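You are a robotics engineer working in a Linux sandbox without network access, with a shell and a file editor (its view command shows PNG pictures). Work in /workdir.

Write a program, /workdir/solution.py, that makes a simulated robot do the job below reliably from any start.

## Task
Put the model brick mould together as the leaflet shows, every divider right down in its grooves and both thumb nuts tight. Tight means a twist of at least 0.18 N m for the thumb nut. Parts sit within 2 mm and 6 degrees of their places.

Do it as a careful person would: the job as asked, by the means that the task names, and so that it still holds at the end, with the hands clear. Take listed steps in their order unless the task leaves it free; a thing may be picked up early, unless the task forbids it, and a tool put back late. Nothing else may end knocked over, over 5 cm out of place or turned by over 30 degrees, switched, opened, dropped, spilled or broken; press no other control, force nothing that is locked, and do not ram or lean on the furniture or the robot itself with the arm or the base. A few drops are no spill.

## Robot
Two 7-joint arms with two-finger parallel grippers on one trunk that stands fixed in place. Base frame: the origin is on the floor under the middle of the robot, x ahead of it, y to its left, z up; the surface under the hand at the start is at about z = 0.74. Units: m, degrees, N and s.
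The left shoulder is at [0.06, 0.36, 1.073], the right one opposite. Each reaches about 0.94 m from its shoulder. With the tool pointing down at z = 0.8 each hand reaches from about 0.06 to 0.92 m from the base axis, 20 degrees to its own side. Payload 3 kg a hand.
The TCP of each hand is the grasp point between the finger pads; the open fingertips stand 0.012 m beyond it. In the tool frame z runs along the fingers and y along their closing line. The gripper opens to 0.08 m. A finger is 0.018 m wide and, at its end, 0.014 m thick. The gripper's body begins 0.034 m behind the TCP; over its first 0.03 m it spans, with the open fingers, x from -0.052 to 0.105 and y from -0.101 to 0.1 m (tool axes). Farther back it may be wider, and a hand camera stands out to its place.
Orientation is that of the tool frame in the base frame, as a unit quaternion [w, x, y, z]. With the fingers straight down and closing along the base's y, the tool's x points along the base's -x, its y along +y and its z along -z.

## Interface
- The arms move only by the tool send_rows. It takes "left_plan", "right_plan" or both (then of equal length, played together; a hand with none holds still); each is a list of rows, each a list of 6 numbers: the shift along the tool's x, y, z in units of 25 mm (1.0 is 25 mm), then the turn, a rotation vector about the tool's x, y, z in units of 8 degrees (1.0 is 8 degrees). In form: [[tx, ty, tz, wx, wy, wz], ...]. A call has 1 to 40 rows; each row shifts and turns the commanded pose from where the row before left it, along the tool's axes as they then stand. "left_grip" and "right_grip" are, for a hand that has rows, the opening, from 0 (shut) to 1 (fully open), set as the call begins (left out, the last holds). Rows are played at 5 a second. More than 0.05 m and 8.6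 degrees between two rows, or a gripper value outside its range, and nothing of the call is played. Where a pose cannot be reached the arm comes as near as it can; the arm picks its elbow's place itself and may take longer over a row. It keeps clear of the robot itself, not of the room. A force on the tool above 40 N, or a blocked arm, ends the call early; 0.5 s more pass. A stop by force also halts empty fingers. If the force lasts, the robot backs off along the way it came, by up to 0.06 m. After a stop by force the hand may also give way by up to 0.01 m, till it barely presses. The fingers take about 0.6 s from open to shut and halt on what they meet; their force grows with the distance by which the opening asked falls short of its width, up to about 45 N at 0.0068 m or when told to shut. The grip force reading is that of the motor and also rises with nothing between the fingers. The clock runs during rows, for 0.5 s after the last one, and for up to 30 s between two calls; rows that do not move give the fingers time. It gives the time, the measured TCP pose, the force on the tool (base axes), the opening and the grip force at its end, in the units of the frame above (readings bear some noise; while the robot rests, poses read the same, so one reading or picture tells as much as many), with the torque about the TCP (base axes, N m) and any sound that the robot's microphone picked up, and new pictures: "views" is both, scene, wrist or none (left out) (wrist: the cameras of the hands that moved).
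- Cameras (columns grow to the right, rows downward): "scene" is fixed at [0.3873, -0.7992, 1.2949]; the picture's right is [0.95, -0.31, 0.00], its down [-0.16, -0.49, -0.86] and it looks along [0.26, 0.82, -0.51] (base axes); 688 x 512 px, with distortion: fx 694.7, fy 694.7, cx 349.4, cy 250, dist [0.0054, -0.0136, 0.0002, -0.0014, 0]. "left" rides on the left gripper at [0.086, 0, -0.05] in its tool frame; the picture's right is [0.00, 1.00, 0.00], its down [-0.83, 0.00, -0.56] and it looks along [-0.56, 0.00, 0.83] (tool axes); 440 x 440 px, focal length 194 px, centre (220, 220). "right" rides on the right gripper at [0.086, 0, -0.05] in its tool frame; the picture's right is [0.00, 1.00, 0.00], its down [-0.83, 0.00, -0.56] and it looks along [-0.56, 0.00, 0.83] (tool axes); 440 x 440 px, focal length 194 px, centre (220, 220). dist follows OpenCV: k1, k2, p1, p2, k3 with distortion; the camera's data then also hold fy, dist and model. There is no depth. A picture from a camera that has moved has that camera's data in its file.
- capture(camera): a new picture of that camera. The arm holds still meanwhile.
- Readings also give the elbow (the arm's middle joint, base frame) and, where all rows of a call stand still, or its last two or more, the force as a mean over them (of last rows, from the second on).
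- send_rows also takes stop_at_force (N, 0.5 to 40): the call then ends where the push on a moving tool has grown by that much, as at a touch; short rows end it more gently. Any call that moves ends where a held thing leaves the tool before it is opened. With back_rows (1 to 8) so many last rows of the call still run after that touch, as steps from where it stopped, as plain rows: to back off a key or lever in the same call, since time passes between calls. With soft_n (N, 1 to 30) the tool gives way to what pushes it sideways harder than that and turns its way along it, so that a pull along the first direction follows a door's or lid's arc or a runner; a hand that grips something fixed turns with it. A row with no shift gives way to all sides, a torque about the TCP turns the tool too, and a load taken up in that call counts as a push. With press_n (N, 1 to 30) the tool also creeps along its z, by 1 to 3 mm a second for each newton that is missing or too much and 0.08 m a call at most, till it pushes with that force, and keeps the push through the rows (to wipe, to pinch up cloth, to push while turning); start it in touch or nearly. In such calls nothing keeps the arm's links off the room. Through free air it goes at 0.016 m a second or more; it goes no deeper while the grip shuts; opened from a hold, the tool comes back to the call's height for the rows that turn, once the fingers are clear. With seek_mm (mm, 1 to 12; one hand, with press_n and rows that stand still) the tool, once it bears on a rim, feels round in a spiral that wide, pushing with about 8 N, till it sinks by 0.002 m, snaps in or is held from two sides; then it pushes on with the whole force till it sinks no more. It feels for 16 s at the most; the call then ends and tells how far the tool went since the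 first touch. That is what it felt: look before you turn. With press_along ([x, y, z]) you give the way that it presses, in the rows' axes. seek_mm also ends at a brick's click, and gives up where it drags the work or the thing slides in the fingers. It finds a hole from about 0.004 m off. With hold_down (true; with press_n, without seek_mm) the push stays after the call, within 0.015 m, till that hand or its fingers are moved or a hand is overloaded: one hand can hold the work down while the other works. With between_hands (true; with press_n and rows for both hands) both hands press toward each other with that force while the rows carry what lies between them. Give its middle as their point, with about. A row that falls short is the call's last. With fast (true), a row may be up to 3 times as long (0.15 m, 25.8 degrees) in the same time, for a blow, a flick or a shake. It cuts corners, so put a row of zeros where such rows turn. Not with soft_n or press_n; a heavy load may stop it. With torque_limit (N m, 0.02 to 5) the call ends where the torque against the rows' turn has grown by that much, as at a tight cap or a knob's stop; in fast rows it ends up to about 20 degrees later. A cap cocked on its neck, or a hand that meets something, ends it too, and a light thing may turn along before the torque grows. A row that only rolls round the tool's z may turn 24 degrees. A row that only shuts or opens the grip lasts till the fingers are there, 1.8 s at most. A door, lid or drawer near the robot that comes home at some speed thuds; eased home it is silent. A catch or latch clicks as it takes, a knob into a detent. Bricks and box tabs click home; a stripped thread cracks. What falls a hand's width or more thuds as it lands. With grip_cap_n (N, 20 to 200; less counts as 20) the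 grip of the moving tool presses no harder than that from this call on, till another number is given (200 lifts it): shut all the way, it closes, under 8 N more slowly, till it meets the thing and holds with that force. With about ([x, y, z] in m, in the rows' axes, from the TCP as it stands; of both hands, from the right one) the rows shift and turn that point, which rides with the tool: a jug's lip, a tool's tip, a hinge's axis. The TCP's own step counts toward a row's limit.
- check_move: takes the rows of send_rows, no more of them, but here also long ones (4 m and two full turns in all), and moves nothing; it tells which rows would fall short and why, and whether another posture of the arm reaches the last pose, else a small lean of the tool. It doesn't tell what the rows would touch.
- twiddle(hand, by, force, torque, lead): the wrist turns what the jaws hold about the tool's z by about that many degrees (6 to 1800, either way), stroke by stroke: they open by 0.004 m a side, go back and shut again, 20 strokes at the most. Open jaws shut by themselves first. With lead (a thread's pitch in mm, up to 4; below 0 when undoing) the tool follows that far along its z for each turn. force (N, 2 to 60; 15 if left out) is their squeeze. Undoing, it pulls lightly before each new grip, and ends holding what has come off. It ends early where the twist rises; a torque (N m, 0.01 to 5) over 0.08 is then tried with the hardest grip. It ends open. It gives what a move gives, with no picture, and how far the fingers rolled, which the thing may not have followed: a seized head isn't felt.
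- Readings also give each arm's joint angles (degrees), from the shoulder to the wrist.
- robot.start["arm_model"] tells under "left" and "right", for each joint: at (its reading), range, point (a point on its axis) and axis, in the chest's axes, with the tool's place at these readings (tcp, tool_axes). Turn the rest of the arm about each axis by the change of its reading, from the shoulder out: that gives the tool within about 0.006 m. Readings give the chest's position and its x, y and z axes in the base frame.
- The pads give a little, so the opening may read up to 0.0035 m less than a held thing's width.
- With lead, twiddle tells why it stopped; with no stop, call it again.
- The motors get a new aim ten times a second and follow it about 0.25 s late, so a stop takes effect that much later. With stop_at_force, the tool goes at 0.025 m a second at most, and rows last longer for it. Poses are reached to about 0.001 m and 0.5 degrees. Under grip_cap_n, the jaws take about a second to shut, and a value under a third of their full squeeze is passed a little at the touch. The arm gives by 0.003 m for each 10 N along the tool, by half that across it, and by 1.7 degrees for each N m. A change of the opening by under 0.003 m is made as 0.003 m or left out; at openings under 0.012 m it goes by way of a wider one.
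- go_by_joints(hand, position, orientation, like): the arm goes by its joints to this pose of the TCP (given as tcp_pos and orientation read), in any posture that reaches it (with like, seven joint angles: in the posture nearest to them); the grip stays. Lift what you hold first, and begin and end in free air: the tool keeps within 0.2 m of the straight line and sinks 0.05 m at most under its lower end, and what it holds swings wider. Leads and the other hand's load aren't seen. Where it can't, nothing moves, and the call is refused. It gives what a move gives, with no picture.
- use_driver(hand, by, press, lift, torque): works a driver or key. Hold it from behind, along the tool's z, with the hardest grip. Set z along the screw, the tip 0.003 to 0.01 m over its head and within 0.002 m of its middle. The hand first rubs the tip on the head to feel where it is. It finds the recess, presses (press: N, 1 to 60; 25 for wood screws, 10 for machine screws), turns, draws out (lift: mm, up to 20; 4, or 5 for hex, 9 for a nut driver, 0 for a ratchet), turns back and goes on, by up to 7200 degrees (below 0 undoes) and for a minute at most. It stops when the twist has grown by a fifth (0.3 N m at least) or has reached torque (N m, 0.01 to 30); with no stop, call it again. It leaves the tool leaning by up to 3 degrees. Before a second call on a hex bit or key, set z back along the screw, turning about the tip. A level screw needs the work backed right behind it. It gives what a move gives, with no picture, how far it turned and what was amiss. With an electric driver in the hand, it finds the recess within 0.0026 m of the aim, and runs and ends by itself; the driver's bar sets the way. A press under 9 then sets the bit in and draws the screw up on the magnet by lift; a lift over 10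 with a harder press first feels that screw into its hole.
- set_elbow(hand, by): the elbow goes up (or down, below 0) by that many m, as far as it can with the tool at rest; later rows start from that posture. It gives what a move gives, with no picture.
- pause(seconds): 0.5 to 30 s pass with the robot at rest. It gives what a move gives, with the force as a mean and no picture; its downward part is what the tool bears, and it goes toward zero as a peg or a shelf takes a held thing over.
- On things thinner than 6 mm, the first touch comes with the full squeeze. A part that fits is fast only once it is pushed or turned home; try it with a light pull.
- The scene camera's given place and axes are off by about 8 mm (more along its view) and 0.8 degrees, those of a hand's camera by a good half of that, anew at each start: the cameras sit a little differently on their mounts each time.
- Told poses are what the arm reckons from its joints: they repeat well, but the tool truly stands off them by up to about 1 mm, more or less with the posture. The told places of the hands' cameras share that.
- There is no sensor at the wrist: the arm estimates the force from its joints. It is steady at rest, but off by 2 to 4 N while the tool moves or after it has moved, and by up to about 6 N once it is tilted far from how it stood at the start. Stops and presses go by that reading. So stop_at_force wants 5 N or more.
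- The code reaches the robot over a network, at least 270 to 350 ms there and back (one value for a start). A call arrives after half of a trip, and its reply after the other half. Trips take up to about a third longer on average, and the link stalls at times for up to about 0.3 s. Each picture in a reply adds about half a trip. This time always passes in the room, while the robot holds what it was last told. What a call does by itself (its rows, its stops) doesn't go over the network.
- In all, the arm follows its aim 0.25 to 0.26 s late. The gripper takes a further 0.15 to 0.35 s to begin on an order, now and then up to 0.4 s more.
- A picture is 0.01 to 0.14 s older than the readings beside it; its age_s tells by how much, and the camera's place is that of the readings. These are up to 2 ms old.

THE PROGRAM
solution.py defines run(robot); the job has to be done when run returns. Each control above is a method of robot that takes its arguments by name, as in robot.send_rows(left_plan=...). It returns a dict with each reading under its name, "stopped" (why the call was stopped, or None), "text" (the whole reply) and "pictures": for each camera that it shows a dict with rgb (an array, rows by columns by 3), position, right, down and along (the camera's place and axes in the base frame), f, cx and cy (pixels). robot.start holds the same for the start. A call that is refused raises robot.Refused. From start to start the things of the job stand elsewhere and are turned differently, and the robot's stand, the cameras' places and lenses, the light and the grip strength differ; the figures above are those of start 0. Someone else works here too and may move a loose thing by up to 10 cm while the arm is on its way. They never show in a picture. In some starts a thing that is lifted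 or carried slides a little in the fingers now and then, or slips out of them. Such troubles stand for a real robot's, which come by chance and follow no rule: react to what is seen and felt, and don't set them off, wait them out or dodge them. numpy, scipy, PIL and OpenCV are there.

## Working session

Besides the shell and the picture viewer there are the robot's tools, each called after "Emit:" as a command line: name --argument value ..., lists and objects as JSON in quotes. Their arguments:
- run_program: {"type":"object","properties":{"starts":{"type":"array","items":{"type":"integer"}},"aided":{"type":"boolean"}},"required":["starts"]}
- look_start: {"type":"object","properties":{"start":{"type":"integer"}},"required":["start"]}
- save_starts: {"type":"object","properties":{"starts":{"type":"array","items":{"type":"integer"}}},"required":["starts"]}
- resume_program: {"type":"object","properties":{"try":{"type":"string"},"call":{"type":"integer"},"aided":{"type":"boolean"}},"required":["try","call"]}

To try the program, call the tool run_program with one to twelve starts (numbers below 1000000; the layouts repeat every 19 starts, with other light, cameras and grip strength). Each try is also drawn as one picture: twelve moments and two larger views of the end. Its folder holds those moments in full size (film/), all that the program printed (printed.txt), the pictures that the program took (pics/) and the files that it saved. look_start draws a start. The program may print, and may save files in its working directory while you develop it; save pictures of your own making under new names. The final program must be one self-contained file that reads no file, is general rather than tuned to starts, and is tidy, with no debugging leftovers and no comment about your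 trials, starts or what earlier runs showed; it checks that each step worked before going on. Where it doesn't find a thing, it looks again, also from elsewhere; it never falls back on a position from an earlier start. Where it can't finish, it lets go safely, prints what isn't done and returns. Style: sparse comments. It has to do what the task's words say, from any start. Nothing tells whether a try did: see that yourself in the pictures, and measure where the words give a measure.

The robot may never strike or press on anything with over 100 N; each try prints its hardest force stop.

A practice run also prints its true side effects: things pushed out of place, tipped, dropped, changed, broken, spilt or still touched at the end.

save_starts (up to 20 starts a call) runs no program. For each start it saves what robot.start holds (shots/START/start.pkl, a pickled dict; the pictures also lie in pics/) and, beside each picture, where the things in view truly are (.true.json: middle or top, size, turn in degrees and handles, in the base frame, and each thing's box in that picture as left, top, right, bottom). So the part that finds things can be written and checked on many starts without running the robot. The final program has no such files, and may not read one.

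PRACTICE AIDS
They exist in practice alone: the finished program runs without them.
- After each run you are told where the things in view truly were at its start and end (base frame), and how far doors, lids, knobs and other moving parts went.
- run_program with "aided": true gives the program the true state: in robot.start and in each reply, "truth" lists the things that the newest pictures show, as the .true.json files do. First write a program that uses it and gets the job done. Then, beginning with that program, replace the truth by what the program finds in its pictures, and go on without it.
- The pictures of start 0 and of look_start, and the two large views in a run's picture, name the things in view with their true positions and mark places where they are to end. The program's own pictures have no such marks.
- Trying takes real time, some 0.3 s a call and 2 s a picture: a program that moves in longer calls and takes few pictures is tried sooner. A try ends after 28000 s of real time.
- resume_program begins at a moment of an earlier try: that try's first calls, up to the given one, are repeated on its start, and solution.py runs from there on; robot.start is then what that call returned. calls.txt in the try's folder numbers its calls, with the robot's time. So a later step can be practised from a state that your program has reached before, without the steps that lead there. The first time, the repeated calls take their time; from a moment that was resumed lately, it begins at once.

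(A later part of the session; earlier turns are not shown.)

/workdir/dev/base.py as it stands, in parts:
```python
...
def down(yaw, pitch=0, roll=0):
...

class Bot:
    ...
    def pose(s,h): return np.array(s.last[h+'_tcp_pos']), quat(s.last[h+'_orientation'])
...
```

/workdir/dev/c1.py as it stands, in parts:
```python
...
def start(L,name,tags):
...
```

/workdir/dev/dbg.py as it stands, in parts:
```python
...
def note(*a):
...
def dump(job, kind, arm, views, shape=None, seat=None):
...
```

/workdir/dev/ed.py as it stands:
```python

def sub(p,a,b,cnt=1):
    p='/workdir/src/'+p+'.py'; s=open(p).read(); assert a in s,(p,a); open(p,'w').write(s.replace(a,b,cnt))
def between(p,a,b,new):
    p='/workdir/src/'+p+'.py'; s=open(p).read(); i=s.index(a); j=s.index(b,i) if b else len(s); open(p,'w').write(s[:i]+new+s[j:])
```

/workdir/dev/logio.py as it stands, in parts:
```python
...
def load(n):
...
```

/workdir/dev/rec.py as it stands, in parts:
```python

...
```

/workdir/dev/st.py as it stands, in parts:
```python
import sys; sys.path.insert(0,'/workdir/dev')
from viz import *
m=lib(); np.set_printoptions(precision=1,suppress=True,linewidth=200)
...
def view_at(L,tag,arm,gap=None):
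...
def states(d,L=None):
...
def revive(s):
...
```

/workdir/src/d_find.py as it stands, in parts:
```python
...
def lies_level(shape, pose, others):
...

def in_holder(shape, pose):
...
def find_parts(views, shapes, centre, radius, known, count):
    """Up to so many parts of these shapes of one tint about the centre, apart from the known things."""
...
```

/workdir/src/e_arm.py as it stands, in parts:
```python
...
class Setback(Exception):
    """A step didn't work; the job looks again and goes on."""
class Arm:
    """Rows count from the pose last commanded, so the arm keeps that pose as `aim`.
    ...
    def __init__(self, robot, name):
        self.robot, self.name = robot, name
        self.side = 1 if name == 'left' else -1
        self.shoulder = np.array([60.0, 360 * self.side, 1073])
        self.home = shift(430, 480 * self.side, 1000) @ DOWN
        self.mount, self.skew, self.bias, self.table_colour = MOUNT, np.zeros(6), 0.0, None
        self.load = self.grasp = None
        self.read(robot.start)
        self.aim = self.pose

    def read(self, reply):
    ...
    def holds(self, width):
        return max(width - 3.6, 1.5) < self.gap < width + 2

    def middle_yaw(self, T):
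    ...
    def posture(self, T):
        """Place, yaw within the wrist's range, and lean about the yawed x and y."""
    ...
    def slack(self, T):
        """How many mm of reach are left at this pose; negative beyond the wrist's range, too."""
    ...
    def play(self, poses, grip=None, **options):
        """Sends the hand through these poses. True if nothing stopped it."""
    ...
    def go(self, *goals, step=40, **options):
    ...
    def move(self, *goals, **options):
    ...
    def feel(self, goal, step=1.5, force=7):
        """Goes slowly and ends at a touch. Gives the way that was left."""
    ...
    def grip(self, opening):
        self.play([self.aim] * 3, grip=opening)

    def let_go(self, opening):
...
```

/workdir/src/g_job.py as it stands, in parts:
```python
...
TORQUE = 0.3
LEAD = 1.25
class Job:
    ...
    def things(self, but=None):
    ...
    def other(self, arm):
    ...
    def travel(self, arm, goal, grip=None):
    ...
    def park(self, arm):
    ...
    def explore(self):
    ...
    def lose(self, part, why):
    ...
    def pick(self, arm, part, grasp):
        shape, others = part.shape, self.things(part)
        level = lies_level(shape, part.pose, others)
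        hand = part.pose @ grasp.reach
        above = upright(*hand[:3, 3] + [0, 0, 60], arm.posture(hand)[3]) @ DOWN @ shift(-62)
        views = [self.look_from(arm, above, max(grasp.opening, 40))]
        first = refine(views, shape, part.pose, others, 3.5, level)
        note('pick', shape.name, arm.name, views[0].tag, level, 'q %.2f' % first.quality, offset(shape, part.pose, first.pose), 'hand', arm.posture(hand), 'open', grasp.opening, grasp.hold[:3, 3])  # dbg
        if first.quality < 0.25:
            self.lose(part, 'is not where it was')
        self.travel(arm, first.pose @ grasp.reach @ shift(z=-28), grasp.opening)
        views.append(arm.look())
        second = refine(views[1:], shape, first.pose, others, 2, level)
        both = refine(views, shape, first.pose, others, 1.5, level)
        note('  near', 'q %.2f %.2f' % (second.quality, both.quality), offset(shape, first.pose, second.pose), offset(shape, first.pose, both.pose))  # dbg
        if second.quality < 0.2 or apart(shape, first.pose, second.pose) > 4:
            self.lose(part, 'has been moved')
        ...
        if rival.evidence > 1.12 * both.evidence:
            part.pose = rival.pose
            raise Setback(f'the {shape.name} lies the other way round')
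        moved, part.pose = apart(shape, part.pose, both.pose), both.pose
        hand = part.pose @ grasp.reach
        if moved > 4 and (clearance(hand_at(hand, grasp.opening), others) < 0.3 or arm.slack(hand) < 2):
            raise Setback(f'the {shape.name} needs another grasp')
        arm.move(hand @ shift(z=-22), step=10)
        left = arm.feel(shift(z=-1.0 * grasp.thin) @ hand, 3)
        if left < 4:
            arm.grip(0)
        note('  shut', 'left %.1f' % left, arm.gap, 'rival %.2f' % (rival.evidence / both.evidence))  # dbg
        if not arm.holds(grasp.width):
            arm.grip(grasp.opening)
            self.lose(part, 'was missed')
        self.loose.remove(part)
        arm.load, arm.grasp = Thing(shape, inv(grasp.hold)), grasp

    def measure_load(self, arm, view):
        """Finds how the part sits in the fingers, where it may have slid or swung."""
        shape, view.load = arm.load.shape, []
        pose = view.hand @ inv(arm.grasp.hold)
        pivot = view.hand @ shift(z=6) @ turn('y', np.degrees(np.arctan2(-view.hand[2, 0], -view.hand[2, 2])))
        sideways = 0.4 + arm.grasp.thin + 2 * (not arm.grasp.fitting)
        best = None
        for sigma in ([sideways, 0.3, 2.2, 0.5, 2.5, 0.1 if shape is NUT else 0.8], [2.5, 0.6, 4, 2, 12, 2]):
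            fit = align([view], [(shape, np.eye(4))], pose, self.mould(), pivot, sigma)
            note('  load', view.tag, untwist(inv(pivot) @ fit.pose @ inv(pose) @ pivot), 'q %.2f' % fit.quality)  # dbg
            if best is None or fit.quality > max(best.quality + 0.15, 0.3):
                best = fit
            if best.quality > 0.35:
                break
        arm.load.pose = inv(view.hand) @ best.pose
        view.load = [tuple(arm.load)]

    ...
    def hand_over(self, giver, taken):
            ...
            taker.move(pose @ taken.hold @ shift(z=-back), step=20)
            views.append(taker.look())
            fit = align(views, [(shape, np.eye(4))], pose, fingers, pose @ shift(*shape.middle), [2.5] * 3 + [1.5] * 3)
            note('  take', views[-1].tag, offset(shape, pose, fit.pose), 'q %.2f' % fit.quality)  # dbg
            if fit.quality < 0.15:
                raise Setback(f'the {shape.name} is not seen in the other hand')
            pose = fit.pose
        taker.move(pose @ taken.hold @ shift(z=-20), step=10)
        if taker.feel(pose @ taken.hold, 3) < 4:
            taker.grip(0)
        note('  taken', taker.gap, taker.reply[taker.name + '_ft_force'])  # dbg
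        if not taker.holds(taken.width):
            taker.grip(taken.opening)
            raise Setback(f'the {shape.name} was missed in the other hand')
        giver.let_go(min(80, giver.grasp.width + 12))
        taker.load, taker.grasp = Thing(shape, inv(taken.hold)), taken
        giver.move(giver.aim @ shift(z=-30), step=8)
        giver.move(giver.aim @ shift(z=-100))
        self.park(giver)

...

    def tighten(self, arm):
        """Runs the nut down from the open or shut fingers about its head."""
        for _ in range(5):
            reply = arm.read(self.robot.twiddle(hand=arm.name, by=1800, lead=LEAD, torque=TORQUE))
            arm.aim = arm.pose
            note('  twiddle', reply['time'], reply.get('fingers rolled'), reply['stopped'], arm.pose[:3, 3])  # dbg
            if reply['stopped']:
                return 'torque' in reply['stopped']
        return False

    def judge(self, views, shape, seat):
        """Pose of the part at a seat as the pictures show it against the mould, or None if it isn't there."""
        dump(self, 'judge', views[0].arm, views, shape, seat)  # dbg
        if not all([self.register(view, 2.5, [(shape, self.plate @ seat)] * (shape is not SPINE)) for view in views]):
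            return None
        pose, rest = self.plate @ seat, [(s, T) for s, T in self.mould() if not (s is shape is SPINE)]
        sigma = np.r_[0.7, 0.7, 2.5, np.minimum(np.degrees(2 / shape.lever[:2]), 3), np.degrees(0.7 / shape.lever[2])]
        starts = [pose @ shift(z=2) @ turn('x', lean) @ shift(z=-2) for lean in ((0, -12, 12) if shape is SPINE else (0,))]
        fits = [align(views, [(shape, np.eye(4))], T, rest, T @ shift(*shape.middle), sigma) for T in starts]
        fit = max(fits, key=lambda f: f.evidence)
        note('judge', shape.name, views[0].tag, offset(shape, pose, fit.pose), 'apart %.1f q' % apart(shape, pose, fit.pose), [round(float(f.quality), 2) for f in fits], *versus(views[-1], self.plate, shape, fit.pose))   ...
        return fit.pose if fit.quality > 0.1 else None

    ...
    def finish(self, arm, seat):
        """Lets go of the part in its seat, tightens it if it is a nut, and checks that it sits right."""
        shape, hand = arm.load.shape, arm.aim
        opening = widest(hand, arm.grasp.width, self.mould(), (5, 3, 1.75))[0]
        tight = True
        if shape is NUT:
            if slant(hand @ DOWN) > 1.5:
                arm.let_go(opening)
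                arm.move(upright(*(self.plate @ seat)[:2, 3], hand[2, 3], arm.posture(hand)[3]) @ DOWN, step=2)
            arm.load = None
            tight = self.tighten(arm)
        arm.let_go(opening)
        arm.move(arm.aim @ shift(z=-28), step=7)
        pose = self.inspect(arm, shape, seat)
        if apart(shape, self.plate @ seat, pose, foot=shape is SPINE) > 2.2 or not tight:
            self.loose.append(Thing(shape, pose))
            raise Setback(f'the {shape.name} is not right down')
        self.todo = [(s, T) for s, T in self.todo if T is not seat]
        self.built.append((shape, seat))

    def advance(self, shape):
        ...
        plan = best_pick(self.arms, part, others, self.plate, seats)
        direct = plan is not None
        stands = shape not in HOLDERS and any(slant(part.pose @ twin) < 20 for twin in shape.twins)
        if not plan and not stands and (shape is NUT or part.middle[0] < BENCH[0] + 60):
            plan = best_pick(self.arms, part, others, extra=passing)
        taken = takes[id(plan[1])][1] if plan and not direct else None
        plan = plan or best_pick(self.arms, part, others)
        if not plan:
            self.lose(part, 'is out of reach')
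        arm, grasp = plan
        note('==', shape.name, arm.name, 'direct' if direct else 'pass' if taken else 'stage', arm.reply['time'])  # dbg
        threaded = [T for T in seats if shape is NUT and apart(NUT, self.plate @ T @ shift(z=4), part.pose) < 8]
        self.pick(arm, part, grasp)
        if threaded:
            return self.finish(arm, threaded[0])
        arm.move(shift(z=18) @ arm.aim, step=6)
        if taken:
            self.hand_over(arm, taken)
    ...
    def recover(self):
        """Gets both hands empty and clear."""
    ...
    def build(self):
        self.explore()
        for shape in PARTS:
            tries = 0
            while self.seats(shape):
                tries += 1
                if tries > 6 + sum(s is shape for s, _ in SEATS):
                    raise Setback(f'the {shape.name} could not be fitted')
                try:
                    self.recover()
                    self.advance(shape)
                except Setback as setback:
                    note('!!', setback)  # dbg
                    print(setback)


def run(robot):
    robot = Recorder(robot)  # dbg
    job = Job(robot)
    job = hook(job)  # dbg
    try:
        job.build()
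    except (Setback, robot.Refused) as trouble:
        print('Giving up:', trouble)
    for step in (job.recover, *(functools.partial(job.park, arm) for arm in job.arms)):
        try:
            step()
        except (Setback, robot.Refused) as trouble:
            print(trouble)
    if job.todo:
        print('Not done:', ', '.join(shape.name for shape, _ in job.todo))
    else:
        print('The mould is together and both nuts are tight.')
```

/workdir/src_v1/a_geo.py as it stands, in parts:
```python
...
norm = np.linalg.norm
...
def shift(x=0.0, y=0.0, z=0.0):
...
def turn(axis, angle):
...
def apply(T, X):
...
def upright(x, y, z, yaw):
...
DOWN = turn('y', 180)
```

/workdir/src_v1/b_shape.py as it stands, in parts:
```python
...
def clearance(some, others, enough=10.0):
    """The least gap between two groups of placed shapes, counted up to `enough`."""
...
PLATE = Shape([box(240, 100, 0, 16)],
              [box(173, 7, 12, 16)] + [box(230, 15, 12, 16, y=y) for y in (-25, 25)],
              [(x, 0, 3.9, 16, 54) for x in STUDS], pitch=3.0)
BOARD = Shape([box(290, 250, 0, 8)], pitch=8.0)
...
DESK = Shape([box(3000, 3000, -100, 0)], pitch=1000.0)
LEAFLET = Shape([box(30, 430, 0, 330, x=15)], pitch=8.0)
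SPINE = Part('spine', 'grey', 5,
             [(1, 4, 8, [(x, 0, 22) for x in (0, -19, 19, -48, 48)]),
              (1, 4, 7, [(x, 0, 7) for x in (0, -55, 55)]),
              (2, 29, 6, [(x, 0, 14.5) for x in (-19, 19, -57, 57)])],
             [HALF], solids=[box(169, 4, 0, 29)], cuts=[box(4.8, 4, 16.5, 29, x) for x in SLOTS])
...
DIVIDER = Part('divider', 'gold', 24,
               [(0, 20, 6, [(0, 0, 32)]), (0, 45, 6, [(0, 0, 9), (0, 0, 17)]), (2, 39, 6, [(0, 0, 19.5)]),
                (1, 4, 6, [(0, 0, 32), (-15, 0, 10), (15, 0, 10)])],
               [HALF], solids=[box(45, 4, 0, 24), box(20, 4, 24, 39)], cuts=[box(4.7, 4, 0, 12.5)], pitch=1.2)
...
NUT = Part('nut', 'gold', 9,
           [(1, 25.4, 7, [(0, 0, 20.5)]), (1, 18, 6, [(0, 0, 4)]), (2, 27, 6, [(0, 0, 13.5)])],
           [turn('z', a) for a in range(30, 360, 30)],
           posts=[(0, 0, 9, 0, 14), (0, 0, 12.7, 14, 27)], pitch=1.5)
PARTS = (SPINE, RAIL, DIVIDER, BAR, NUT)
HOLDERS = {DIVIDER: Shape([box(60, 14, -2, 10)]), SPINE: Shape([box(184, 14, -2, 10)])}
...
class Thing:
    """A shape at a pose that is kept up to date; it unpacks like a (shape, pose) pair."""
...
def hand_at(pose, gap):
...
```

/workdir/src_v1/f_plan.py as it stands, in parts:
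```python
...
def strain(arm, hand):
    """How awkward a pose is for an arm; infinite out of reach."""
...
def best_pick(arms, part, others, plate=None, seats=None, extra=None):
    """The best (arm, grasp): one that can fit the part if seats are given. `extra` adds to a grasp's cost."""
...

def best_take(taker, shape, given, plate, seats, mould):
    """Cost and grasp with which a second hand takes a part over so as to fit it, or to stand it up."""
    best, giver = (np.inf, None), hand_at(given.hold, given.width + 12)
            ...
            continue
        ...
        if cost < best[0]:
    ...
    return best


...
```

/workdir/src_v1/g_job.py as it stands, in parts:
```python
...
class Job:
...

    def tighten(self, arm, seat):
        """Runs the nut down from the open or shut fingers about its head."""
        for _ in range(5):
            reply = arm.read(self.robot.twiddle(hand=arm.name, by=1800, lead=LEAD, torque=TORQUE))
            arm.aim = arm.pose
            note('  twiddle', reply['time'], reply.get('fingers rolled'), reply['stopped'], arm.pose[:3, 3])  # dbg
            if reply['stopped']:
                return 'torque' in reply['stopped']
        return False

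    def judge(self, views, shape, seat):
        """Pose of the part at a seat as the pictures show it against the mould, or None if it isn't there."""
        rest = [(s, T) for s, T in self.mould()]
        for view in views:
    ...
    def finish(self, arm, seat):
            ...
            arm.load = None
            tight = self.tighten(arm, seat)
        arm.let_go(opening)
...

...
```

```bash
cd /workdir; export OMP_NUM_THREADS=1 OPENBLAS_NUM_THREADS=1; cat > /tmp/e.py <<'E'
import sys; sys.path.insert(0,'/workdir/dev')
from ed import *
sub('e_arm',"shift(430, 480 * self.side, 1000)","shift(590, 480 * self.side, 930)")
sub('e_arm',"        return max(width - 3.6, 1.5) < self.gap < width + 2\n","        return max(width - 3.6, 1.5) < self.gap < width + 2 and self.reply[self.name + '_grip_force'] > 5\n")
sub('e_arm','''        self.play([self.aim] * 3, grip=opening)
''','''        return self.play([self.aim] * 3, grip=opening)

    def shut(self, width):
        """Closes on a part, the last of the way from rest. A stop by force halts the fingers, hence the second order."""
        if 18 < width + 4 < self.gap - 4:
            self.grip(width + 4)
        if not self.grip(0):
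            self.grip(0)
        return self.holds(width)
''')
sub('g_job',"first.quality < 0.25","first.quality < 0.12")
between('g_job',"        left = arm.feel(shift(z=-1.0 * grasp.thin)","            arm.grip(grasp.opening)\n            self.lose(part, 'was missed')",'''        held = arm.feel(shift(z=-1.0 * grasp.thin) @ hand, 3) < 4 and arm.shut(grasp.width)
        note('  shut', arm.pose[2, 3] - hand[2, 3], arm.gap, 'rival %.2f' % (rival.evidence / both.evidence))  # dbg
        if not held:
''')
between('g_job',"        if taker.feel(pose @ taken.hold, 3) < 4:","            taker.grip(taken.opening)",'''        held = taker.feel(pose @ taken.hold, 3) < 4 and taker.shut(taken.width)
        note('  taken', taker.gap, taker.reply[taker.name + '_ft_force'])  # dbg
        if not held:
''')
sub('g_job',"""        for sigma in ([sideways, 0.3, 2.2, 0.5, 2.5, 0.1 if shape is NUT else 0.8], [2.5, 0.6, 4, 2, 12, 2]):""",
"""        for sigma in ([sideways, 0.3, 2.2, 0.5, 1.8, 0.1 if shape is NUT else 0.8], [sideways + 0.3, 0.6, 4, 2, 12, 2]):""")
between('g_job',"    def tighten(self, arm):","    def judge(",'''    def tighten(self, arm, seat):
        """Runs the nut down. The hand creeps as it works, so it is set level with the head again and again."""
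        height = (self.plate @ seat @ arm.grasp.hold)[2, 3] + 1.5
        for _ in range(10):
            reply = arm.read(self.robot.twiddle(hand=arm.name, by=1800, lead=LEAD, torque=TORQUE))
            arm.aim = arm.pose
            note('  twiddle', reply['time'], reply.get('fingers rolled'), reply['stopped'], arm.pose[:3, 3])  # dbg
            if 'torque' in str(reply['stopped']):
                return True
            arm.go(upright(*arm.pose[:2, 3], height, arm.posture(arm.pose)[3]) @ DOWN, step=2)
        return False

''')
sub('g_job',"self.tighten(arm)","self.tighten(arm, seat)")
sub('b_shape',"[(0, 20, 6, [(0, 0, 32)]), (0, 45","[(0, 20, 6, [(0, 0, 32)]), (0, 20, 3.2, [(0, 0, 35)]), (0, 45")

sub('f_plan','''def best_take(''','''def best_drag(arms, part, others):
    """Arm, pose and shift with which the shut fingertips pull a part out into the open, or None."""
    shape, X = part.shape, apply(part.pose, part.shape.points)
    tall = [(s, T) for s, T in others if s not in (DESK, BOARD)]
    least = min(clearance([(shape, shift(z=1.5) @ part.pose)], others), 0) - 0.5
    ways = []
    for angle in range(0, 360, 15):
        for length in range(10, 101, 10):
            way = shift(*apply(turn('z', angle), [length, 0, 0]))
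            moved, x = [(shape, shift(z=1.5) @ way @ part.pose)], apply(way, part.middle)[0]
            if clearance(moved, others) < least or x < 400:
                break
            ways.append((clearance(moved, tall, 60) + 0.1 * min(length, 50) - 0.03 * length - 0.1 * max(x - 650, 0), way))
    touches = []
    for offset in (0, -0.25, 0.25):
        for spot in apply(part.pose, shape.middle + offset * np.diag(shape.bounds[1] - shape.bounds[0])):
            under = X[norm((X - spot)[:, :2], axis=1) < 9]
            for arm, yaw, lean in itertools.product(arms, range(0, 360, 30), (0, -25, 25)) if len(under) else ():
                hand = upright(*spot[:2], under[:, 2].max(), yaw) @ DOWN @ turn('y', lean) @ shift(9 * np.sign(lean), 0, -12)
                touches.append((strain(arm, hand) + 20 * abs(offset), arm, hand))
    touches = [t[1:] for t in sorted(touches, key=lambda t: t[0]) if t[0] < np.inf and clearance(hand_at(t[2], 0), others, 2) > 1.5]
    for _, way in sorted(ways, key=lambda w: -w[0])[:40]:
        for arm, hand in touches[:60]:
            path = [shift(*way[:3, 3] * k / 4) @ hand for k in (4, 3, 2, 1)]
            if arm.slack(path[0]) > 3 and all(clearance(hand_at(T, 0), others, 2) > 1.5 for T in path):
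                return arm, hand, way


def best_take(''')
sub('g_job','''    def measure_load(''','''    def drag(self, part):
        plan = best_drag(self.arms, part, self.things(part))
        if plan is None:
            self.lose(part, 'is out of reach')
        arm, hand, way = plan
        self.park(self.other(arm))
        self.travel(arm, shift(z=22) @ hand, 0)
        left = arm.feel(shift(z=-4) @ hand)
        note('drag', part.shape.name, arm.name, arm.posture(hand), way[:3, 3], 'left %.1f' % left)  # dbg
        arm.go(way @ arm.aim, step=3, press_n=7, press_along=(-arm.aim[2, :3]).tolist())
        arm.move(shift(z=25) @ arm.aim, step=6)
        part.pose = way @ part.pose
        self.lose(part, 'had to be pulled into the open')

    def measure_load(''')
sub('g_job',"            self.lose(part, 'is out of reach')\n        arm, grasp = plan","            return self.drag(part)\n        arm, grasp = plan")
between('g_job',"        self.explore()\n        for shape in PARTS:","\n\ndef run(",'''        self.explore()
        tries = collections.Counter()
        while self.todo:
            shape = self.todo[0][0]
            tries[len(self.todo)] += 1
            if tries[len(self.todo)] > 12:
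                raise Setback(f'the {shape.name} could not be fitted')
            try:
                self.recover()
                self.advance(shape)
            except Setback as setback:
                note('!!', setback)  # dbg
                print(setback)
''')
E
python3 /tmp/e.py
cat > dev/drop.py <<'E'

DROP_P = dict(spine=0.9, rail=0.55, divider=0.45, bar=0.5, nut=0.55)
def hook(job):
    """dev only: lets go of parts on the way, to practise the recovery"""
    rng = np.random.default_rng(int(sum(job.robot.start['left_joint angles']) * 10 + job.robot.start['right_tcp_pos'][0] * 1e4))
    st = dict(armed=False, done=set(), n=collections.Counter())
    insert, advance = job.insert, job.advance
    def my_insert(arm):
        key = len(job.todo)
        st['armed'] = key not in st['done'] and rng.random() < DROP_P[arm.load.shape.name]
        st['done'].add(key)
        return insert(arm)
    def my_advance(shape):
        st['n'][len(job.todo)] += 1
        snapshot(job)
        if st['n'][len(job.todo)] > 7:
            note('#### SKIP', shape.name)
            job.todo.pop(0); job.last_seen = None
            bad = [t for t in job.loose if t.shape is shape and not in_holder(*t) and not lies_level(shape, t.pose, job.things(t))]
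            for t in bad: job.loose.remove(t); job.fixed.append(tuple(t))
            return
        return advance(shape)
    job.insert, job.advance = my_insert, my_advance
    for arm in job.arms:
        def my_play(poses, grip=None, arm=arm, play=arm.play, **o):
            if st['armed'] and arm.load:
                st['armed'] = False
                k = int(rng.integers(1, len(poses) - 1))
                play(poses[:k])
                note('#### DROP', arm.load.shape.name, k, len(poses), arm.pose[:3, 3], job.robot.count)
                play(poses[k:k + 3], grip=min(80, arm.grasp.width + 14))
            return play(poses, grip, **o)
        arm.play = my_play
    return job
E
cat >> dev/dbg.py <<'E'
def names():
    return {**{s.name: s for s in PARTS}, 'plate': PLATE, 'board': BOARD, 'desk': DESK, 'leaflet': LEAFLET, 'hd': HOLDERS[DIVIDER], 'hs': HOLDERS[SPINE]}
def snapshot(job):
    import pickle
    n = {id(s): k for k, s in names().items()}; pack = lambda L: [(n[id(s)], T) for s, T in L]
    d = dict(call=job.robot.count, plate=job.plate, leaflet=job.leaflet, fixed=pack(job.fixed), loose=pack(job.loose), built=pack(job.built), todo=pack(job.todo), last_seen=job.last_seen,
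             arms=[dict(mount=a.mount, skew=a.skew, bias=a.bias, table_colour=a.table_colour, aim=a.aim) for a in job.arms])
    with open('snap.pkl', 'ab') as f: pickle.dump(d, f)
def restore(job, d):
    n = names(); un = lambda L: [(n[s], T) for s, T in L]
    job.plate, job.leaflet, job.last_seen = d['plate'], d['leaflet'], d['last_seen']
    job.fixed, job.built, job.todo, job.loose = un(d['fixed']), un(d['built']), un(d['todo']), [Thing(*x) for x in un(d['loose'])]
    for a, s in zip(job.arms, d['arms']): a.__dict__.update(s); a.read(a.reply)
E
sed -i 's/^        seats = self.seats(shape)\n        if shape in (RAIL/&/' src/g_job.py; dev/mk.sh dev/rec.py dev/dbg.py dev/drop.py; sed -n 1,12p runs/012_start23/calls.txt; cat dev/t8.py | head -40
```

```text
1 2.9 s send_rows
2 5.6 s send_rows
3 6.0 s capture
4 9.2 s send_rows
5 9.7 s capture
6 13.3 s send_rows
7 13.7 s capture
8 18.3 s send_rows
9 18.8 s capture
10 22.1 s send_rows
11 22.5 s capture
12 27.2 s send_rows
from col import *
import json
def arm(n):
    a=Arm.__new__(Arm); a.name=n; a.side=1 if n=='left' else -1; a.shoulder=np.array([60.,360*a.side,1073]); return a
A=[arm('right'),arm('left')]; np.set_printoptions(precision=0)
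def world(s):
    T=tab.load(s); it=truth_items(T); P=shift(z=2)@[p for S,p in it if S is PLATE][0]
    B=[(BOARD,upright(t['centre'][0]*1000,t['centre'][1]*1000,740,t['yaw']+90+90)) for t in T if 'board' in t['name']]
    c=[b for _,b in B if b[1,3]<0][0]
    fixed=[(DESK,shift(z=740)),*B,(LEAFLET,shift(c[0,3]+166,c[1,3]+280,740)@turn('y',34))]+[(HOLDERS[S],p) for S,p in it if S in HOLDERS]
    return P,fixed,[Thing(S,p) for S,p in it if S is not PLATE]
if __name__=='__main__':
  for s in [int(x) for x in sys.argv[1:]]:
    P,fixed,loose=world(s); built=[]; todo=list(SEATS); t=time.time(); o=[]
    for S in PARTS:
        while any(q is S for q,_ in todo):
            seats=[T for q,T in todo if q is S]; c=[x for x in loose if x.shape is S]
            if not c: todo=[x for x in todo if x[1] is not seats[0]]; built.append((S,seats[0])); continue
            part=min(c,key=lambda x:norm(x.middle-P[:3,3])); loose.remove(part); others=fixed+[(PLATE,P)]+[(q,P@T) for q,T in built]+loose
            plan=best_pick(A,part,others,P,seats); seat=seats[0]
            if plan: seat=seatings(plan[0],S,plan[1].hold,P,seats)[0][1]
            p=plan or best_pick(A,part,others)
            o.append(S.name[0]+(':%s%s'%(p[0].name[0].upper(),'' if plan else '*')+str([int(round(x)) for x in (*p[0].posture(part.pose@p[1].reach)[3:],p[1].hold[0,3],p[1].hold[2,3],p[1].opening-p[1].width)]).replace(' ','') if p else ':NONE'))
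            todo=[x for x in todo if x[1] is not seat]; built.append((S,seat))
    print(s,*o,'%.0fs'%(time.time()-t))
```

```bash
cd /workdir; export OMP_NUM_THREADS=1 OPENBLAS_NUM_THREADS=1; grep "board\|leaflet" runs/012_start23/dbg.txt; cat > /tmp/a.py <<'E'
import sys,time; sys.path.insert(0,'/workdir/dev')
from st import *
d='/workdir/runs/012_start23'; S=states(d); s=S[-1]; job,arm,V=revive(s); L=s.L
def mk(n):
    a=m.Arm.__new__(m.Arm); a.name=n; a.side=1 if n=='left' else -1; a.shoulder=np.array([60.,360*a.side,1073]); return a
A=[mk('right'),mk('left')]
tags=[i for i,(n,k,r) in enumerate(L) if i>185 and r['pictures']][:3]
V=[view_at(L,t,arm) for t in tags]
b=[l.split() for l in open(d+'/dbg.txt') if l.startswith('board')]
job.built.append((m.DIVIDER,s.seat))
job.fixed=[(m.DESK,m.shift(z=740)),(m.BOARD,m.upright(685,335,740,float(b[1][-2]))),(m.LEAFLET,m.shift(876,65,740)@m.turn('y',34))]
p=m.find_parts(V,[m.DIVIDER],np.array([676,207,750.]),60,job.things(),1)[0]
t=time.time(); r=m.best_pick(A,p,job.things()); print(r and (r[0].name,r[1].cost,r[1].width),time.time()-t)
t=time.time(); r=m.best_drag(A,p,job.things()); print(r[0].name,r[0].posture(r[1]),r[2][:3,3],time.time()-t)
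p.pose=r[2]@p.pose
t=time.time(); r=m.best_pick(A,p,job.things()); print(r and (r[0].name,r[1].cost,r[1].width),time.time()-t)
E
python3 /tmp/a.py
```

```text
board 0.79211354 [ 707.2 -210.1  740.1] -176.29 0.92
board 0.7759241 [683.9 335.4 740.4] -2.28 1.05
leaflet [876.  64. 740.] 0.00
None 6.925241231918335
left [676.3 207.6 765.9 -60.    0.    0. ] [-100.    0.    0.] 1.6975126266479492
('left', np.float64(8.594593796584459), 45) 2.217576503753662
```

Emit:
run_program --starts '[40,41,42,43,44,45]' --aided true

```text
start 40: the program ran to its end; ended at 725 s after 332 calls; force stops 0; side effects: none; picture: runs/013_start40/film.png
truly, at the start (base frame, m): mould plate middle [0.661, 0.005, 0.768], turned -78.0 degrees; slotted spine middle [0.775, 0.294, 0.764], turned -89.0 degrees; mould divider middle [0.569, 0.351, 0.769], turned -89.0 degrees; mould divider middle [0.571, 0.231, 0.769], turned -89.0 degrees; mould divider middle [0.634, 0.352, 0.769], turned -89.0 degrees; mould divider middle [0.636, 0.232, 0.769], turned -89.0 degrees; mould divider middle [0.7, 0.293, 0.769], turned -89.0 degrees; side rail middle [0.748, -0.277, 0.762], turned -89.0 degrees; clamp bar middle [0.632, -0.189, 0.752], turned -89.0 degrees; side rail middle [0.818, -0.119, 0.761], turned -93.0 degrees; clamp bar middle [0.633, -0.249, 0.752], turned -89.0 degrees; thumb nut middle [0.599, -0.315, 0.761], turned -89.0 degrees; thumb nut middle [0.66, -0.364, 0.761], turned -89.0 degrees; divider parts board middle [0.68, 0.293, 0.75], turned -89.0 degrees; clamp parts board middle [0.708, -0.278, 0.744], turned -89.0 degrees
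truly, at the end (base frame, m): mould plate middle [0.661, 0.005, 0.768], turned -78.0 degrees; slotted spine middle [0.661, 0.005, 0.767], turned -78.0 degrees; mould divider middle [0.646, 0.079, 0.777], turned -169.0 degrees; mould divider middle [0.677, -0.069, 0.777], turned -169.0 degrees; mould divider middle [0.654, 0.042, 0.777], turned -169.0 degrees; mould divider middle [0.669, -0.032, 0.777], turned -169.0 degrees; mould divider middle [0.661, 0.005, 0.777], turned -168.0 degrees; side rail middle [0.686, 0.01, 0.767], turned 102.0 degrees; clamp bar middle [0.632, -0.189, 0.752], turned -89.0 degrees; side rail middle [0.637, 0.0, 0.767], turned -78.0 degrees; clamp bar middle [0.633, -0.249, 0.752], turned -89.0 degrees; thumb nut middle [0.599, -0.315, 0.761], turned -89.0 degrees; thumb nut middle [0.66, -0.364, 0.761], turned -89.0 degrees; clamp parts board middle [0.708, -0.278, 0.744], turned -89.0 degrees; divider parts board middle [0.68, 0.293, 0.75], turned -89.0 degrees; sealed plaster tub middle [0.985, 0.615, 0.803], turned -75.0 degrees
the divider slipped out of the fingers
the divider slipped out of the fingers
the divider slipped out of the fingers
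Giving up: row 1 steps farther than a row can; nothing moved
Not done: bar, bar, nut, nut

start 41: the program ran to its end; ended at 7363 s after 2972 calls; force stops 4, the hardest at 45 N; side effects: none; picture: runs/013_start41/film.png
truly, at the start (base frame, m): mould plate middle [0.66, 0.075, 0.768], turned -110.0 degrees; slotted spine middle [0.79, 0.36, 0.764], turned -89.0 degrees; mould divider middle [0.584, 0.416, 0.769], turned -89.0 degrees; mould divider middle [0.586, 0.296, 0.769], turned -89.0 degrees; mould divider middle [0.649, 0.417, 0.769], turned -89.0 degrees; mould divider middle [0.651, 0.297, 0.769], turned -89.0 degrees; mould divider middle [0.715, 0.358, 0.769], turned -89.0 degrees; side rail middle [0.755, -0.237, 0.762], turned -91.0 degrees; clamp bar middle [0.642, -0.145, 0.752], turned -91.0 degrees; side rail middle [0.82, -0.238, 0.762], turned -91.0 degrees; clamp bar middle [0.641, -0.205, 0.752], turned -91.0 degrees; thumb nut middle [0.605, -0.269, 0.761], turned -91.0 degrees; thumb nut middle [0.664, -0.32, 0.761], turned -91.0 degrees; clamp parts board middle [0.715, -0.236, 0.744], turned -91.0 degrees; divider parts board middle [0.695, 0.358, 0.75], turned -89.0 degrees
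truly, at the end (base frame, m): mould plate middle [0.66, 0.075, 0.768], turned -112.0 degrees; slotted spine middle [0.66, 0.075, 0.767], turned 68.0 degrees; mould divider middle [0.434, 0.029, 0.746], turned -90.0 degrees; mould divider middle [0.494, 0.028, 0.742], turned -88.0 degrees; mould divider middle [0.548, 0.006, 0.759], turned -56.0 degrees; mould divider middle [0.467, 0.026, 0.745], turned -94.0 degrees; side rail middle [0.684, 0.066, 0.768], turned -112.0 degrees; clamp bar middle [0.623, -0.016, 0.785], turned -115.0 degrees; side rail middle [0.637, 0.085, 0.767], turned -112.0 degrees; thumb nut middle [0.624, -0.015, 0.803], turned -32.0 degrees; thumb nut middle [0.464, 0.031, 0.758], turned -155.0 degrees; divider parts board middle [0.695, 0.358, 0.75], turned -89.0 degrees; clamp parts board middle [0.715, -0.236, 0.744], turned -91.0 degrees
the spine slipped out of the fingers
the rail slipped out of the fingers
the rail slipped out of the fingers
the divider slipped out of the fingers
the divider does not go in
the divider does not go in
the divider does not go in
the divider does not go in
the divider does not go in
the divider does not go in
the divider does not go in
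the divider does not go in
the divider does not go in
the divider does not go in
the divider does not go in
the divider does not go in
the divider does not go in
the divider slipped out of the fingers
the divider does not go in
the divider does not go in
the divider does not go in
the divider does not go in
the divider does not go in
the divider does not go in
the divider does not go in
the divider does not go in
the divider does not go in
the divider does not go in
the divider does not go in
the divider does not go in
the divider does not go in
the divider slipped out of the fingers
the divider does not go in
the left hand met something
the divider was missed
the divider does not go in
the left hand met something
the divider is not where it was
the divider does not go in
the left hand met something
the divider is not where it was
the bar slipped out of the fingers
the bar is not right down
the bar has been moved
the bar has been moved
the bar is not right down
the bar has been moved
the bar is not right down
the bar slipped out of the fingers
the bar has been moved
a bar is not to be found
a bar is not to be found
a bar is not to be found
the bar had to be pulled into the open
the nut is not right down
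the nut is not where it was
a nut is not to be found
a nut is not to be found
a nut is not to be found
a nut is not to be found
a nut is not to be found
The mould is together and both nuts are tight.

start 42: the program ran to its end; ended at 2267 s after 879 calls; force stops 0; side effects: none; picture: runs/013_start42/film.png
truly, at the start (base frame, m): mould plate middle [0.679, 0.065, 0.768], turned -90.0 degrees; slotted spine middle [0.78, 0.331, 0.764], turned -92.0 degrees; mould divider middle [0.578, 0.399, 0.769], turned -92.0 degrees; mould divider middle [0.573, 0.279, 0.769], turned -92.0 degrees; mould divider middle [0.643, 0.397, 0.769], turned -92.0 degrees; mould divider middle [0.638, 0.277, 0.769], turned -92.0 degrees; mould divider middle [0.705, 0.334, 0.769], turned -92.0 degrees; side rail middle [0.749, -0.208, 0.762], turned -86.0 degrees; clamp bar middle [0.628, -0.125, 0.752], turned -86.0 degrees; side rail middle [0.813, -0.204, 0.762], turned -86.0 degrees; clamp bar middle [0.632, -0.185, 0.752], turned -86.0 degrees; thumb nut middle [0.601, -0.252, 0.761], turned -86.0 degrees; thumb nut middle [0.664, -0.298, 0.761], turned -86.0 degrees; clamp parts board middle [0.709, -0.21, 0.744], turned -86.0 degrees; divider parts board middle [0.685, 0.335, 0.75], turned -92.0 degrees
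truly, at the end (base frame, m): mould plate middle [0.677, 0.065, 0.768], turned -90.0 degrees; slotted spine middle [0.677, 0.065, 0.767], turned -90.0 degrees; mould divider middle [0.677, 0.103, 0.777], turned 179.0 degrees; mould divider middle [0.677, 0.027, 0.777], turned 179.0 degrees; mould divider middle [0.46, 0.069, 0.742], turned 145.0 degrees; mould divider middle [0.677, -0.011, 0.777], turned 180.0 degrees; mould divider middle [0.677, 0.065, 0.777], turned 179.0 degrees; side rail middle [0.652, 0.065, 0.767], turned -90.0 degrees; clamp bar middle [0.677, -0.032, 0.782], turned -91.0 degrees; side rail middle [0.702, 0.065, 0.767], turned 90.0 degrees; clamp bar middle [0.678, 0.162, 0.782], turned -91.0 degrees; thumb nut middle [0.676, -0.032, 0.8], turned -121.0 degrees; thumb nut middle [0.677, 0.162, 0.8], turned 60.0 degrees; divider parts board middle [0.685, 0.335, 0.75], turned -92.0 degrees; clamp parts board middle [0.709, -0.21, 0.744], turned -86.0 degrees
the spine slipped out of the fingers
the spine lies the other way round
the divider slipped out of the fingers
the divider has been moved
a divider is not to be found
a divider is not to be found
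a divider is not to be found
a divider is not to be found
a divider is not to be found
a divider is not to be found
a divider is not to be found
the nut slipped out of the fingers
the nut slipped out of the fingers
The mould is together and both nuts are tight.

start 43: the program crashed; ended at 422 s after 233 calls; force stops 0; side effects: none; picture: runs/013_start43/film.png
truly, at the start (base frame, m): mould plate middle [0.67, -0.028, 0.768], turned -100.0 degrees; slotted spine middle [0.808, 0.265, 0.764], turned -88.0 degrees; mould divider middle [0.602, 0.319, 0.769], turned -88.0 degrees; mould divider middle [0.605, 0.199, 0.769], turned -88.0 degrees; mould divider middle [0.667, 0.321, 0.769], turned -88.0 degrees; mould divider middle [0.67, 0.201, 0.769], turned -88.0 degrees; mould divider middle [0.733, 0.263, 0.769], turned -88.0 degrees; side rail middle [0.75, -0.32, 0.762], turned -90.0 degrees; clamp bar middle [0.635, -0.23, 0.752], turned -90.0 degrees; side rail middle [0.815, -0.32, 0.762], turned -90.0 degrees; clamp bar middle [0.635, -0.29, 0.752], turned -90.0 degrees; thumb nut middle [0.6, -0.355, 0.761], turned -90.0 degrees; thumb nut middle [0.66, -0.405, 0.761], turned -90.0 degrees; divider parts board middle [0.713, 0.262, 0.75], turned -88.0 degrees; clamp parts board middle [0.71, -0.32, 0.744], turned -90.0 degrees
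truly, at the end (base frame, m): mould plate middle [0.67, -0.028, 0.768], turned -100.0 degrees; slotted spine middle [0.654, -0.047, 0.772], turned -99.0 degrees; mould divider middle [0.601, 0.319, 0.769], turned -88.0 degrees; mould divider middle [0.605, 0.199, 0.769], turned -88.0 degrees; mould divider middle [0.666, 0.321, 0.769], turned -88.0 degrees; mould divider middle [0.669, 0.201, 0.769], turned -88.0 degrees; mould divider middle [0.733, 0.263, 0.769], turned -88.0 degrees; side rail middle [0.75, -0.32, 0.762], turned -90.0 degrees; clamp bar middle [0.635, -0.23, 0.752], turned -90.0 degrees; side rail middle [0.815, -0.32, 0.762], turned -90.0 degrees; clamp bar middle [0.635, -0.29, 0.752], turned -90.0 degrees; thumb nut middle [0.6, -0.355, 0.761], turned -90.0 degrees; thumb nut middle [0.66, -0.405, 0.761], turned -90.0 degrees; clamp parts board middle [0.71, -0.32, 0.744], turned -90.0 degrees; divider parts board middle [0.713, 0.262, 0.75], turned -88.0 degrees; sealed plaster tub middle [0.985, 0.565, 0.803], turned -75.0 degrees
the hands cannot meet
the hands cannot meet
the hands cannot meet
the spine lies the other way round
the spine slipped out of the fingers
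a spine is not to be found
Traceback (most recent call last):
  File "solution.py", line 1613, in run
    job.build()
    ~~~~~~~~~^^
  File "solution.py", line 1602, in build
    self.advance(shape)
    ~~~~~~~~~~~~^^^^^^^
  File "solution.py", line 1699, in my_advance
    return advance(shape)
  File "solution.py", line 1544, in advance
    self.right_spine()
    ~~~~~~~~~~~~~~~~^^
  File "solution.py", line 1455, in right_spine
    seat = self.built[0][1]
           ~~~~~~~~~~^^^
IndexError: list index out of range

start 44: the program ran to its end; ended at 6316 s after 2738 calls; force stops 6, the hardest at 40 N; side effects: none; picture: runs/013_start44/film.png
truly, at the start (base frame, m): mould plate middle [0.67, 0.072, 0.768], turned -70.0 degrees; slotted spine middle [0.795, 0.347, 0.764], turned -89.0 degrees; mould divider middle [0.589, 0.405, 0.769], turned -89.0 degrees; mould divider middle [0.591, 0.285, 0.769], turned -89.0 degrees; mould divider middle [0.654, 0.406, 0.769], turned -89.0 degrees; mould divider middle [0.656, 0.286, 0.769], turned -89.0 degrees; mould divider middle [0.72, 0.347, 0.769], turned -89.0 degrees; side rail middle [0.75, -0.22, 0.762], turned -90.0 degrees; clamp bar middle [0.635, -0.13, 0.752], turned -90.0 degrees; side rail middle [0.815, -0.22, 0.762], turned -90.0 degrees; clamp bar middle [0.635, -0.19, 0.752], turned -90.0 degrees; thumb nut middle [0.6, -0.255, 0.761], turned -90.0 degrees; thumb nut middle [0.66, -0.305, 0.761], turned -90.0 degrees; clamp parts board middle [0.71, -0.22, 0.744], turned -90.0 degrees; divider parts board middle [0.7, 0.346, 0.75], turned -89.0 degrees
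truly, at the end (base frame, m): mould plate middle [0.671, 0.071, 0.768], turned -70.0 degrees; slotted spine middle [0.671, 0.071, 0.767], turned 110.0 degrees; mould divider middle [0.536, -0.035, 0.759], turned -159.0 degrees; mould divider middle [0.654, 0.406, 0.769], turned -89.0 degrees; mould divider middle [0.531, 0.049, 0.742], turned -116.0 degrees; mould divider middle [0.471, 0.029, 0.759], turned -90.0 degrees; side rail middle [0.705, 0.049, 0.77], turned 110.0 degrees; clamp bar middle [0.635, -0.13, 0.752], turned -90.0 degrees; side rail middle [0.696, 0.041, 0.772], turned 110.0 degrees; clamp bar middle [0.635, -0.19, 0.752], turned -90.0 degrees; thumb nut middle [0.6, -0.255, 0.761], turned -90.0 degrees; thumb nut middle [0.66, -0.305, 0.761], turned -90.0 degrees; divider parts board middle [0.7, 0.346, 0.75], turned -89.0 degrees; clamp parts board middle [0.71, -0.22, 0.744], turned -90.0 degrees
the spine slipped out of the fingers
the rail slipped out of the fingers
the rail is not right down
the rail is not right down
the rail is not right down
the rail has been moved
the rail has been moved
the rail slipped out of the fingers
a rail is not to be found
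a rail is not to be found
a rail is not to be found
a rail is not to be found
a rail is not to be found
a rail is not to be found
the divider does not go in
the divider does not go in
the divider does not go in
the divider does not go in
the left hand met something
the divider does not go in
the divider does not go in
the divider does not go in
the divider does not go in
the divider does not go in
the left hand met something
the left hand met something
the divider does not go in
the divider does not go in
the divider does not go in
the divider does not go in
the divider does not go in
the left hand met something
the divider does not go in
the left hand met something
the divider does not go in
the divider slipped out of the fingers
the divider does not go in
the divider does not go in
the divider does not go in
the divider does not go in
the divider does not go in
the divider does not go in
the divider slipped out of the fingers
the divider does not go in
the divider does not go in
the divider does not go in
the divider does not go in
the divider does not go in
the divider does not go in
the bar was missed
Giving up: row 1 steps farther than a row can; nothing moved
Not done: bar, bar, nut, nut

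start 45: the program crashed; ended at 894 s after 364 calls; force stops 0; side effects: none; picture: runs/013_start45/film.png
truly, at the start (base frame, m): mould plate middle [0.666, -0.028, 0.768], turned -77.0 degrees; slotted spine middle [0.773, 0.258, 0.764], turned -93.0 degrees; mould divider middle [0.572, 0.328, 0.769], turned -93.0 degrees; mould divider middle [0.566, 0.208, 0.769], turned -93.0 degrees; mould divider middle [0.636, 0.325, 0.769], turned -93.0 degrees; mould divider middle [0.631, 0.205, 0.769], turned -93.0 degrees; mould divider middle [0.698, 0.262, 0.769], turned -93.0 degrees; side rail middle [0.755, -0.336, 0.762], turned -91.0 degrees; clamp bar middle [0.642, -0.244, 0.752], turned -91.0 degrees; side rail middle [0.82, -0.337, 0.762], turned -91.0 degrees; clamp bar middle [0.641, -0.304, 0.752], turned -91.0 degrees; thumb nut middle [0.605, -0.368, 0.761], turned -91.0 degrees; thumb nut middle [0.664, -0.419, 0.761], turned -91.0 degrees; divider parts board middle [0.678, 0.263, 0.75], turned -93.0 degrees; clamp parts board middle [0.715, -0.335, 0.744], turned -91.0 degrees
truly, at the end (base frame, m): mould plate middle [0.666, -0.028, 0.768], turned -77.0 degrees; slotted spine middle [0.665, 0.001, 0.772], turned -79.0 degrees; mould divider middle [0.571, 0.328, 0.769], turned -93.0 degrees; mould divider middle [0.566, 0.208, 0.769], turned -93.0 degrees; mould divider middle [0.636, 0.325, 0.769], turned -93.0 degrees; mould divider middle [0.631, 0.205, 0.769], turned -93.0 degrees; mould divider middle [0.698, 0.262, 0.769], turned -93.0 degrees; side rail middle [0.755, -0.336, 0.762], turned -91.0 degrees; clamp bar middle [0.642, -0.244, 0.752], turned -91.0 degrees; side rail middle [0.82, -0.337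, 0.762], turned -91.0 degrees; clamp bar middle [0.641, -0.304, 0.752], turned -91.0 degrees; thumb nut middle [0.605, -0.368, 0.761], turned -91.0 degrees; thumb nut middle [0.664, -0.419, 0.761], turned -91.0 degrees; clamp parts board middle [0.715, -0.335, 0.744], turned -91.0 degrees; divider parts board middle [0.678, 0.263, 0.75], turned -93.0 degrees; sealed plaster tub middle [0.985, 0.565, 0.803], turned -75.0 degrees
the spine slipped out of the fingers
a spine is not to be found
a spine is not to be found
a spine is not to be found
a spine is not to be found
a spine is not to be found
a spine is not to be found
Traceback (most recent call last):
  File "solution.py", line 1613, in run
    job.build()
    ~~~~~~~~~^^
  File "solution.py", line 1602, in build
    self.advance(shape)
    ~~~~~~~~~~~~^^^^^^^
  File "solution.py", line 1699, in my_advance
    return advance(shape)
  File "solution.py", line 1544, in advance
    self.right_spine()
    ~~~~~~~~~~~~~~~~^^
  File "solution.py", line 1455, in right_spine
    seat = self.built[0][1]
           ~~~~~~~~~~^^^
IndexError: list index out of range
```

```bash
cd /workdir; cat > dev/ov.sh <<'E'
#!/bin/bash
# ov.sh DIR first last: the main lines of a debug log
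grep -n "" /workdir/runs/$1/dbg.txt | sed -n "${2:-1},${3:-99999}p" | grep -E "^[0-9]+:(==|!!|####|found|search|drag|down|meet|nudge|mould|check${4:+|$4})" | cut -c1-${W:-150}
E
chmod +x dev/ov.sh; dev/ov.sh 013_start40 18; tail -8 runs/013_start40/dbg.txt | cut -c1-200; echo; dev/ov.sh 013_start41 18 260
```

```text
18:== spine left direct 71.60
31:== rail right direct 39.00
52:nudge left [ 0.5  6.7 40.6] [713.   -2.9 820.2 -78.4  34.9   0. ]
54:== rail right direct 214.40
67:== divider left direct 232.90
71:#### DROP divider 1 15 [635.7 232.2 820.9] 124
72:!! the divider slipped out of the fingers
74:search divider [638.1 208.8 849.9]
75:found divider [637.2 231.  769.2] 0 hull 0.82 q 0.60
76:== divider left direct 314.60
89:== divider left direct 361.80
93:#### DROP divider 6 16 [598.1 156.2 850. ] 164
94:!! the divider slipped out of the fingers
95:search divider [624.9  80.6 850.5]
96:found divider [587.  147.2 746.4] 90 hull 0.82 q 0.67
97:== divider right stage 281.00
103:down divider [410.5  30.  742. ] 90.00 [430.   32.  749.6  89.7   0.4  15.5] left 12.8
104:== divider right pass 444.30
110:check right every row is in reach
111:check left every row is in reach
112:meet [500.   15.8 864.1  90.1  -0.  -45. ] [500.   44.2 875.9 -90.    0.  -45. ] [ 0.  0. 38.]
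129:== divider left direct 525.30
145:== divider left direct 573.00
161:== divider left direct 618.90
167:#### DROP divider 1 15 [568.8 350.3 820.6] 289
168:!! the divider slipped out of the fingers
169:search divider [575.9 325.4 849.8]
173:found divider [569.7 350.3 769.4] 0 hull 0.84 q 0.58
174:== divider left direct 657.90
190:== bar right direct 705.50
== bar right direct 705.50
  stop right 716.70 [ -74.  -221.9   90.7] [1.8, 0.9, -0.6] 80.10 None
pick bar right 326 True q 0.84 [-0.5 -0.6 -0.2  0.  -0.  -0. ] hand [ 631.6 -188.8  761.1   91.1   -0.     0. ] open 80 [ 0.  0. 13.]
  stop right 718.50 [ -72.5 -152.3  120.8] [1.0, 0.0, 0.0] 80.10 None
  near q 0.85 0.88 [-0.1 -0.2  0.  -0.   0.   0.2] [-0.2 -0.2 -0.1  0.  -0.   0.2]
  stop right 720.60 [ -67.5 -138.9  113.7] [1.5, 0.4, -0.2] 80.10 None
  stop right 723.00 [-33.5 -66.9  63.4] [0.5, -1.1, 0.4] 80.10 None
  stop right 724.60 [-19.5 162.3 -48.6] [0.9, -0.5, 1.0] 80.10 None

18:found bar [ 641.9 -144.3  752.4] 0 hull 0.81 q 0.92
19:found bar [ 640.9 -204.3  752.3] 0 hull 0.81 q 0.93
20:== spine left direct 71.20
24:#### DROP spine 5 16 [767.6 313.2 837.8] 43
25:!! the spine slipped out of the fingers
26:search spine [735.  240.6 837.2]
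27:found spine [756.8 288.8 762.7] 180 hull 0.75 q 0.70
28:== spine left stage 132.50
34:down spine [470.  30. 769.] 180.00 [470.   29.7 765.7 -89.9  -0.    0.2] left 7.3
35:== spine left pass 166.10
40:check left every row is in reach
41:check right every row is in reach
42:meet [509.5  35.4 949.9 -60.  -45.  -77.9] [490.5  24.6 916.9  60.   45.  -77.9] [-19.   0.  26.]
66:== rail right direct 258.60
70:#### DROP rail 12 17 [660.5 -14.9 841. ] 117
71:!! the rail slipped out of the fingers
73:nudge right [-0.1 -6.3 40.3] [675.8  49.6 819.9  69.8 -35.1   0.1]
75:search rail [627.3  60.6 841.1]
76:found rail [649.6  13.7 772.5] 179 hull 0.59 q 0.58
77:== rail right stage 298.70
83:down rail [470.  30. 769.] 180.00 [470.  -24.4 768.2  89.9   0.1  -0.2] left 6.6
85:== rail left pass 320.00
90:check left every row is in reach
91:check right every row is in reach
92:meet [500.1  44.3 922.7  40.1 -68.9  57.8] [499.9  15.7 922.9 139.8 -68.8 -57.9] [ 0.   0.  28.5]
118:nudge right [ 0.  -6.4 39.8] [676.4  50.4 819.9  69.8 -35.   -0. ]
120:== rail right direct 471.40
124:#### DROP rail 11 18 [701.5 -53.9 839.7] 210
125:!! the rail slipped out of the fingers
127:search rail [656.9  15.6 839.8]
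128:found rail [709.3 -33.1 754.5] 90 hull 0.78 q 0.77
129:== rail left stage 412.80
135:down rail [455.5  30.  746. ] 90.00 [469.9 -29.9 752.3 -90.3   0.1  -0.3] left 7.7
137:== rail left pass 548.20
142:check left every row is in reach
143:check right right hand would fall short: row 7 (row 7: the arm would meet the other arm; short by 0.015 m and 0.0 degrees; no clear posture reache
144:check left every row is in reach
145:check right right hand would fall short: row 9 (row 9: the arm would meet the other arm; short by 0.011 m and 0.0 degrees; no clear posture reache
146:check left every row is in reach
147:check right every row is in reach
148:meet [ 552.2   48.3  879.3 -173.1   47.3   10.1] [447.8  11.7 868.5   8.5  43.  -22.2] [49.9  0.  30.6]
160:mould [659.5  76.  742.2] -110.19 0.7726036 0.25
163:nudge right [ 0.1  6.1 41.8] [699.4  41.4 821.4  69.7 -35.    0. ]
165:== divider left direct 631.20
169:#### DROP divider 9 19 [648.3 182.3 850.4] 306
170:!! the divider slipped out of the fingers
172:search divider [646.4 124.2 850.8]
173:found divider [648.7 171.7 777.3] 0 hull 0.58 q 0.68
174:== divider left direct 720.80
242:!! the divider does not go in
245:down divider [470.  30. 740.] 0.00 [470.1  30.  777.8  -0.   -0.    0.6] left 6.4
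247:== divider right direct 687.70
```

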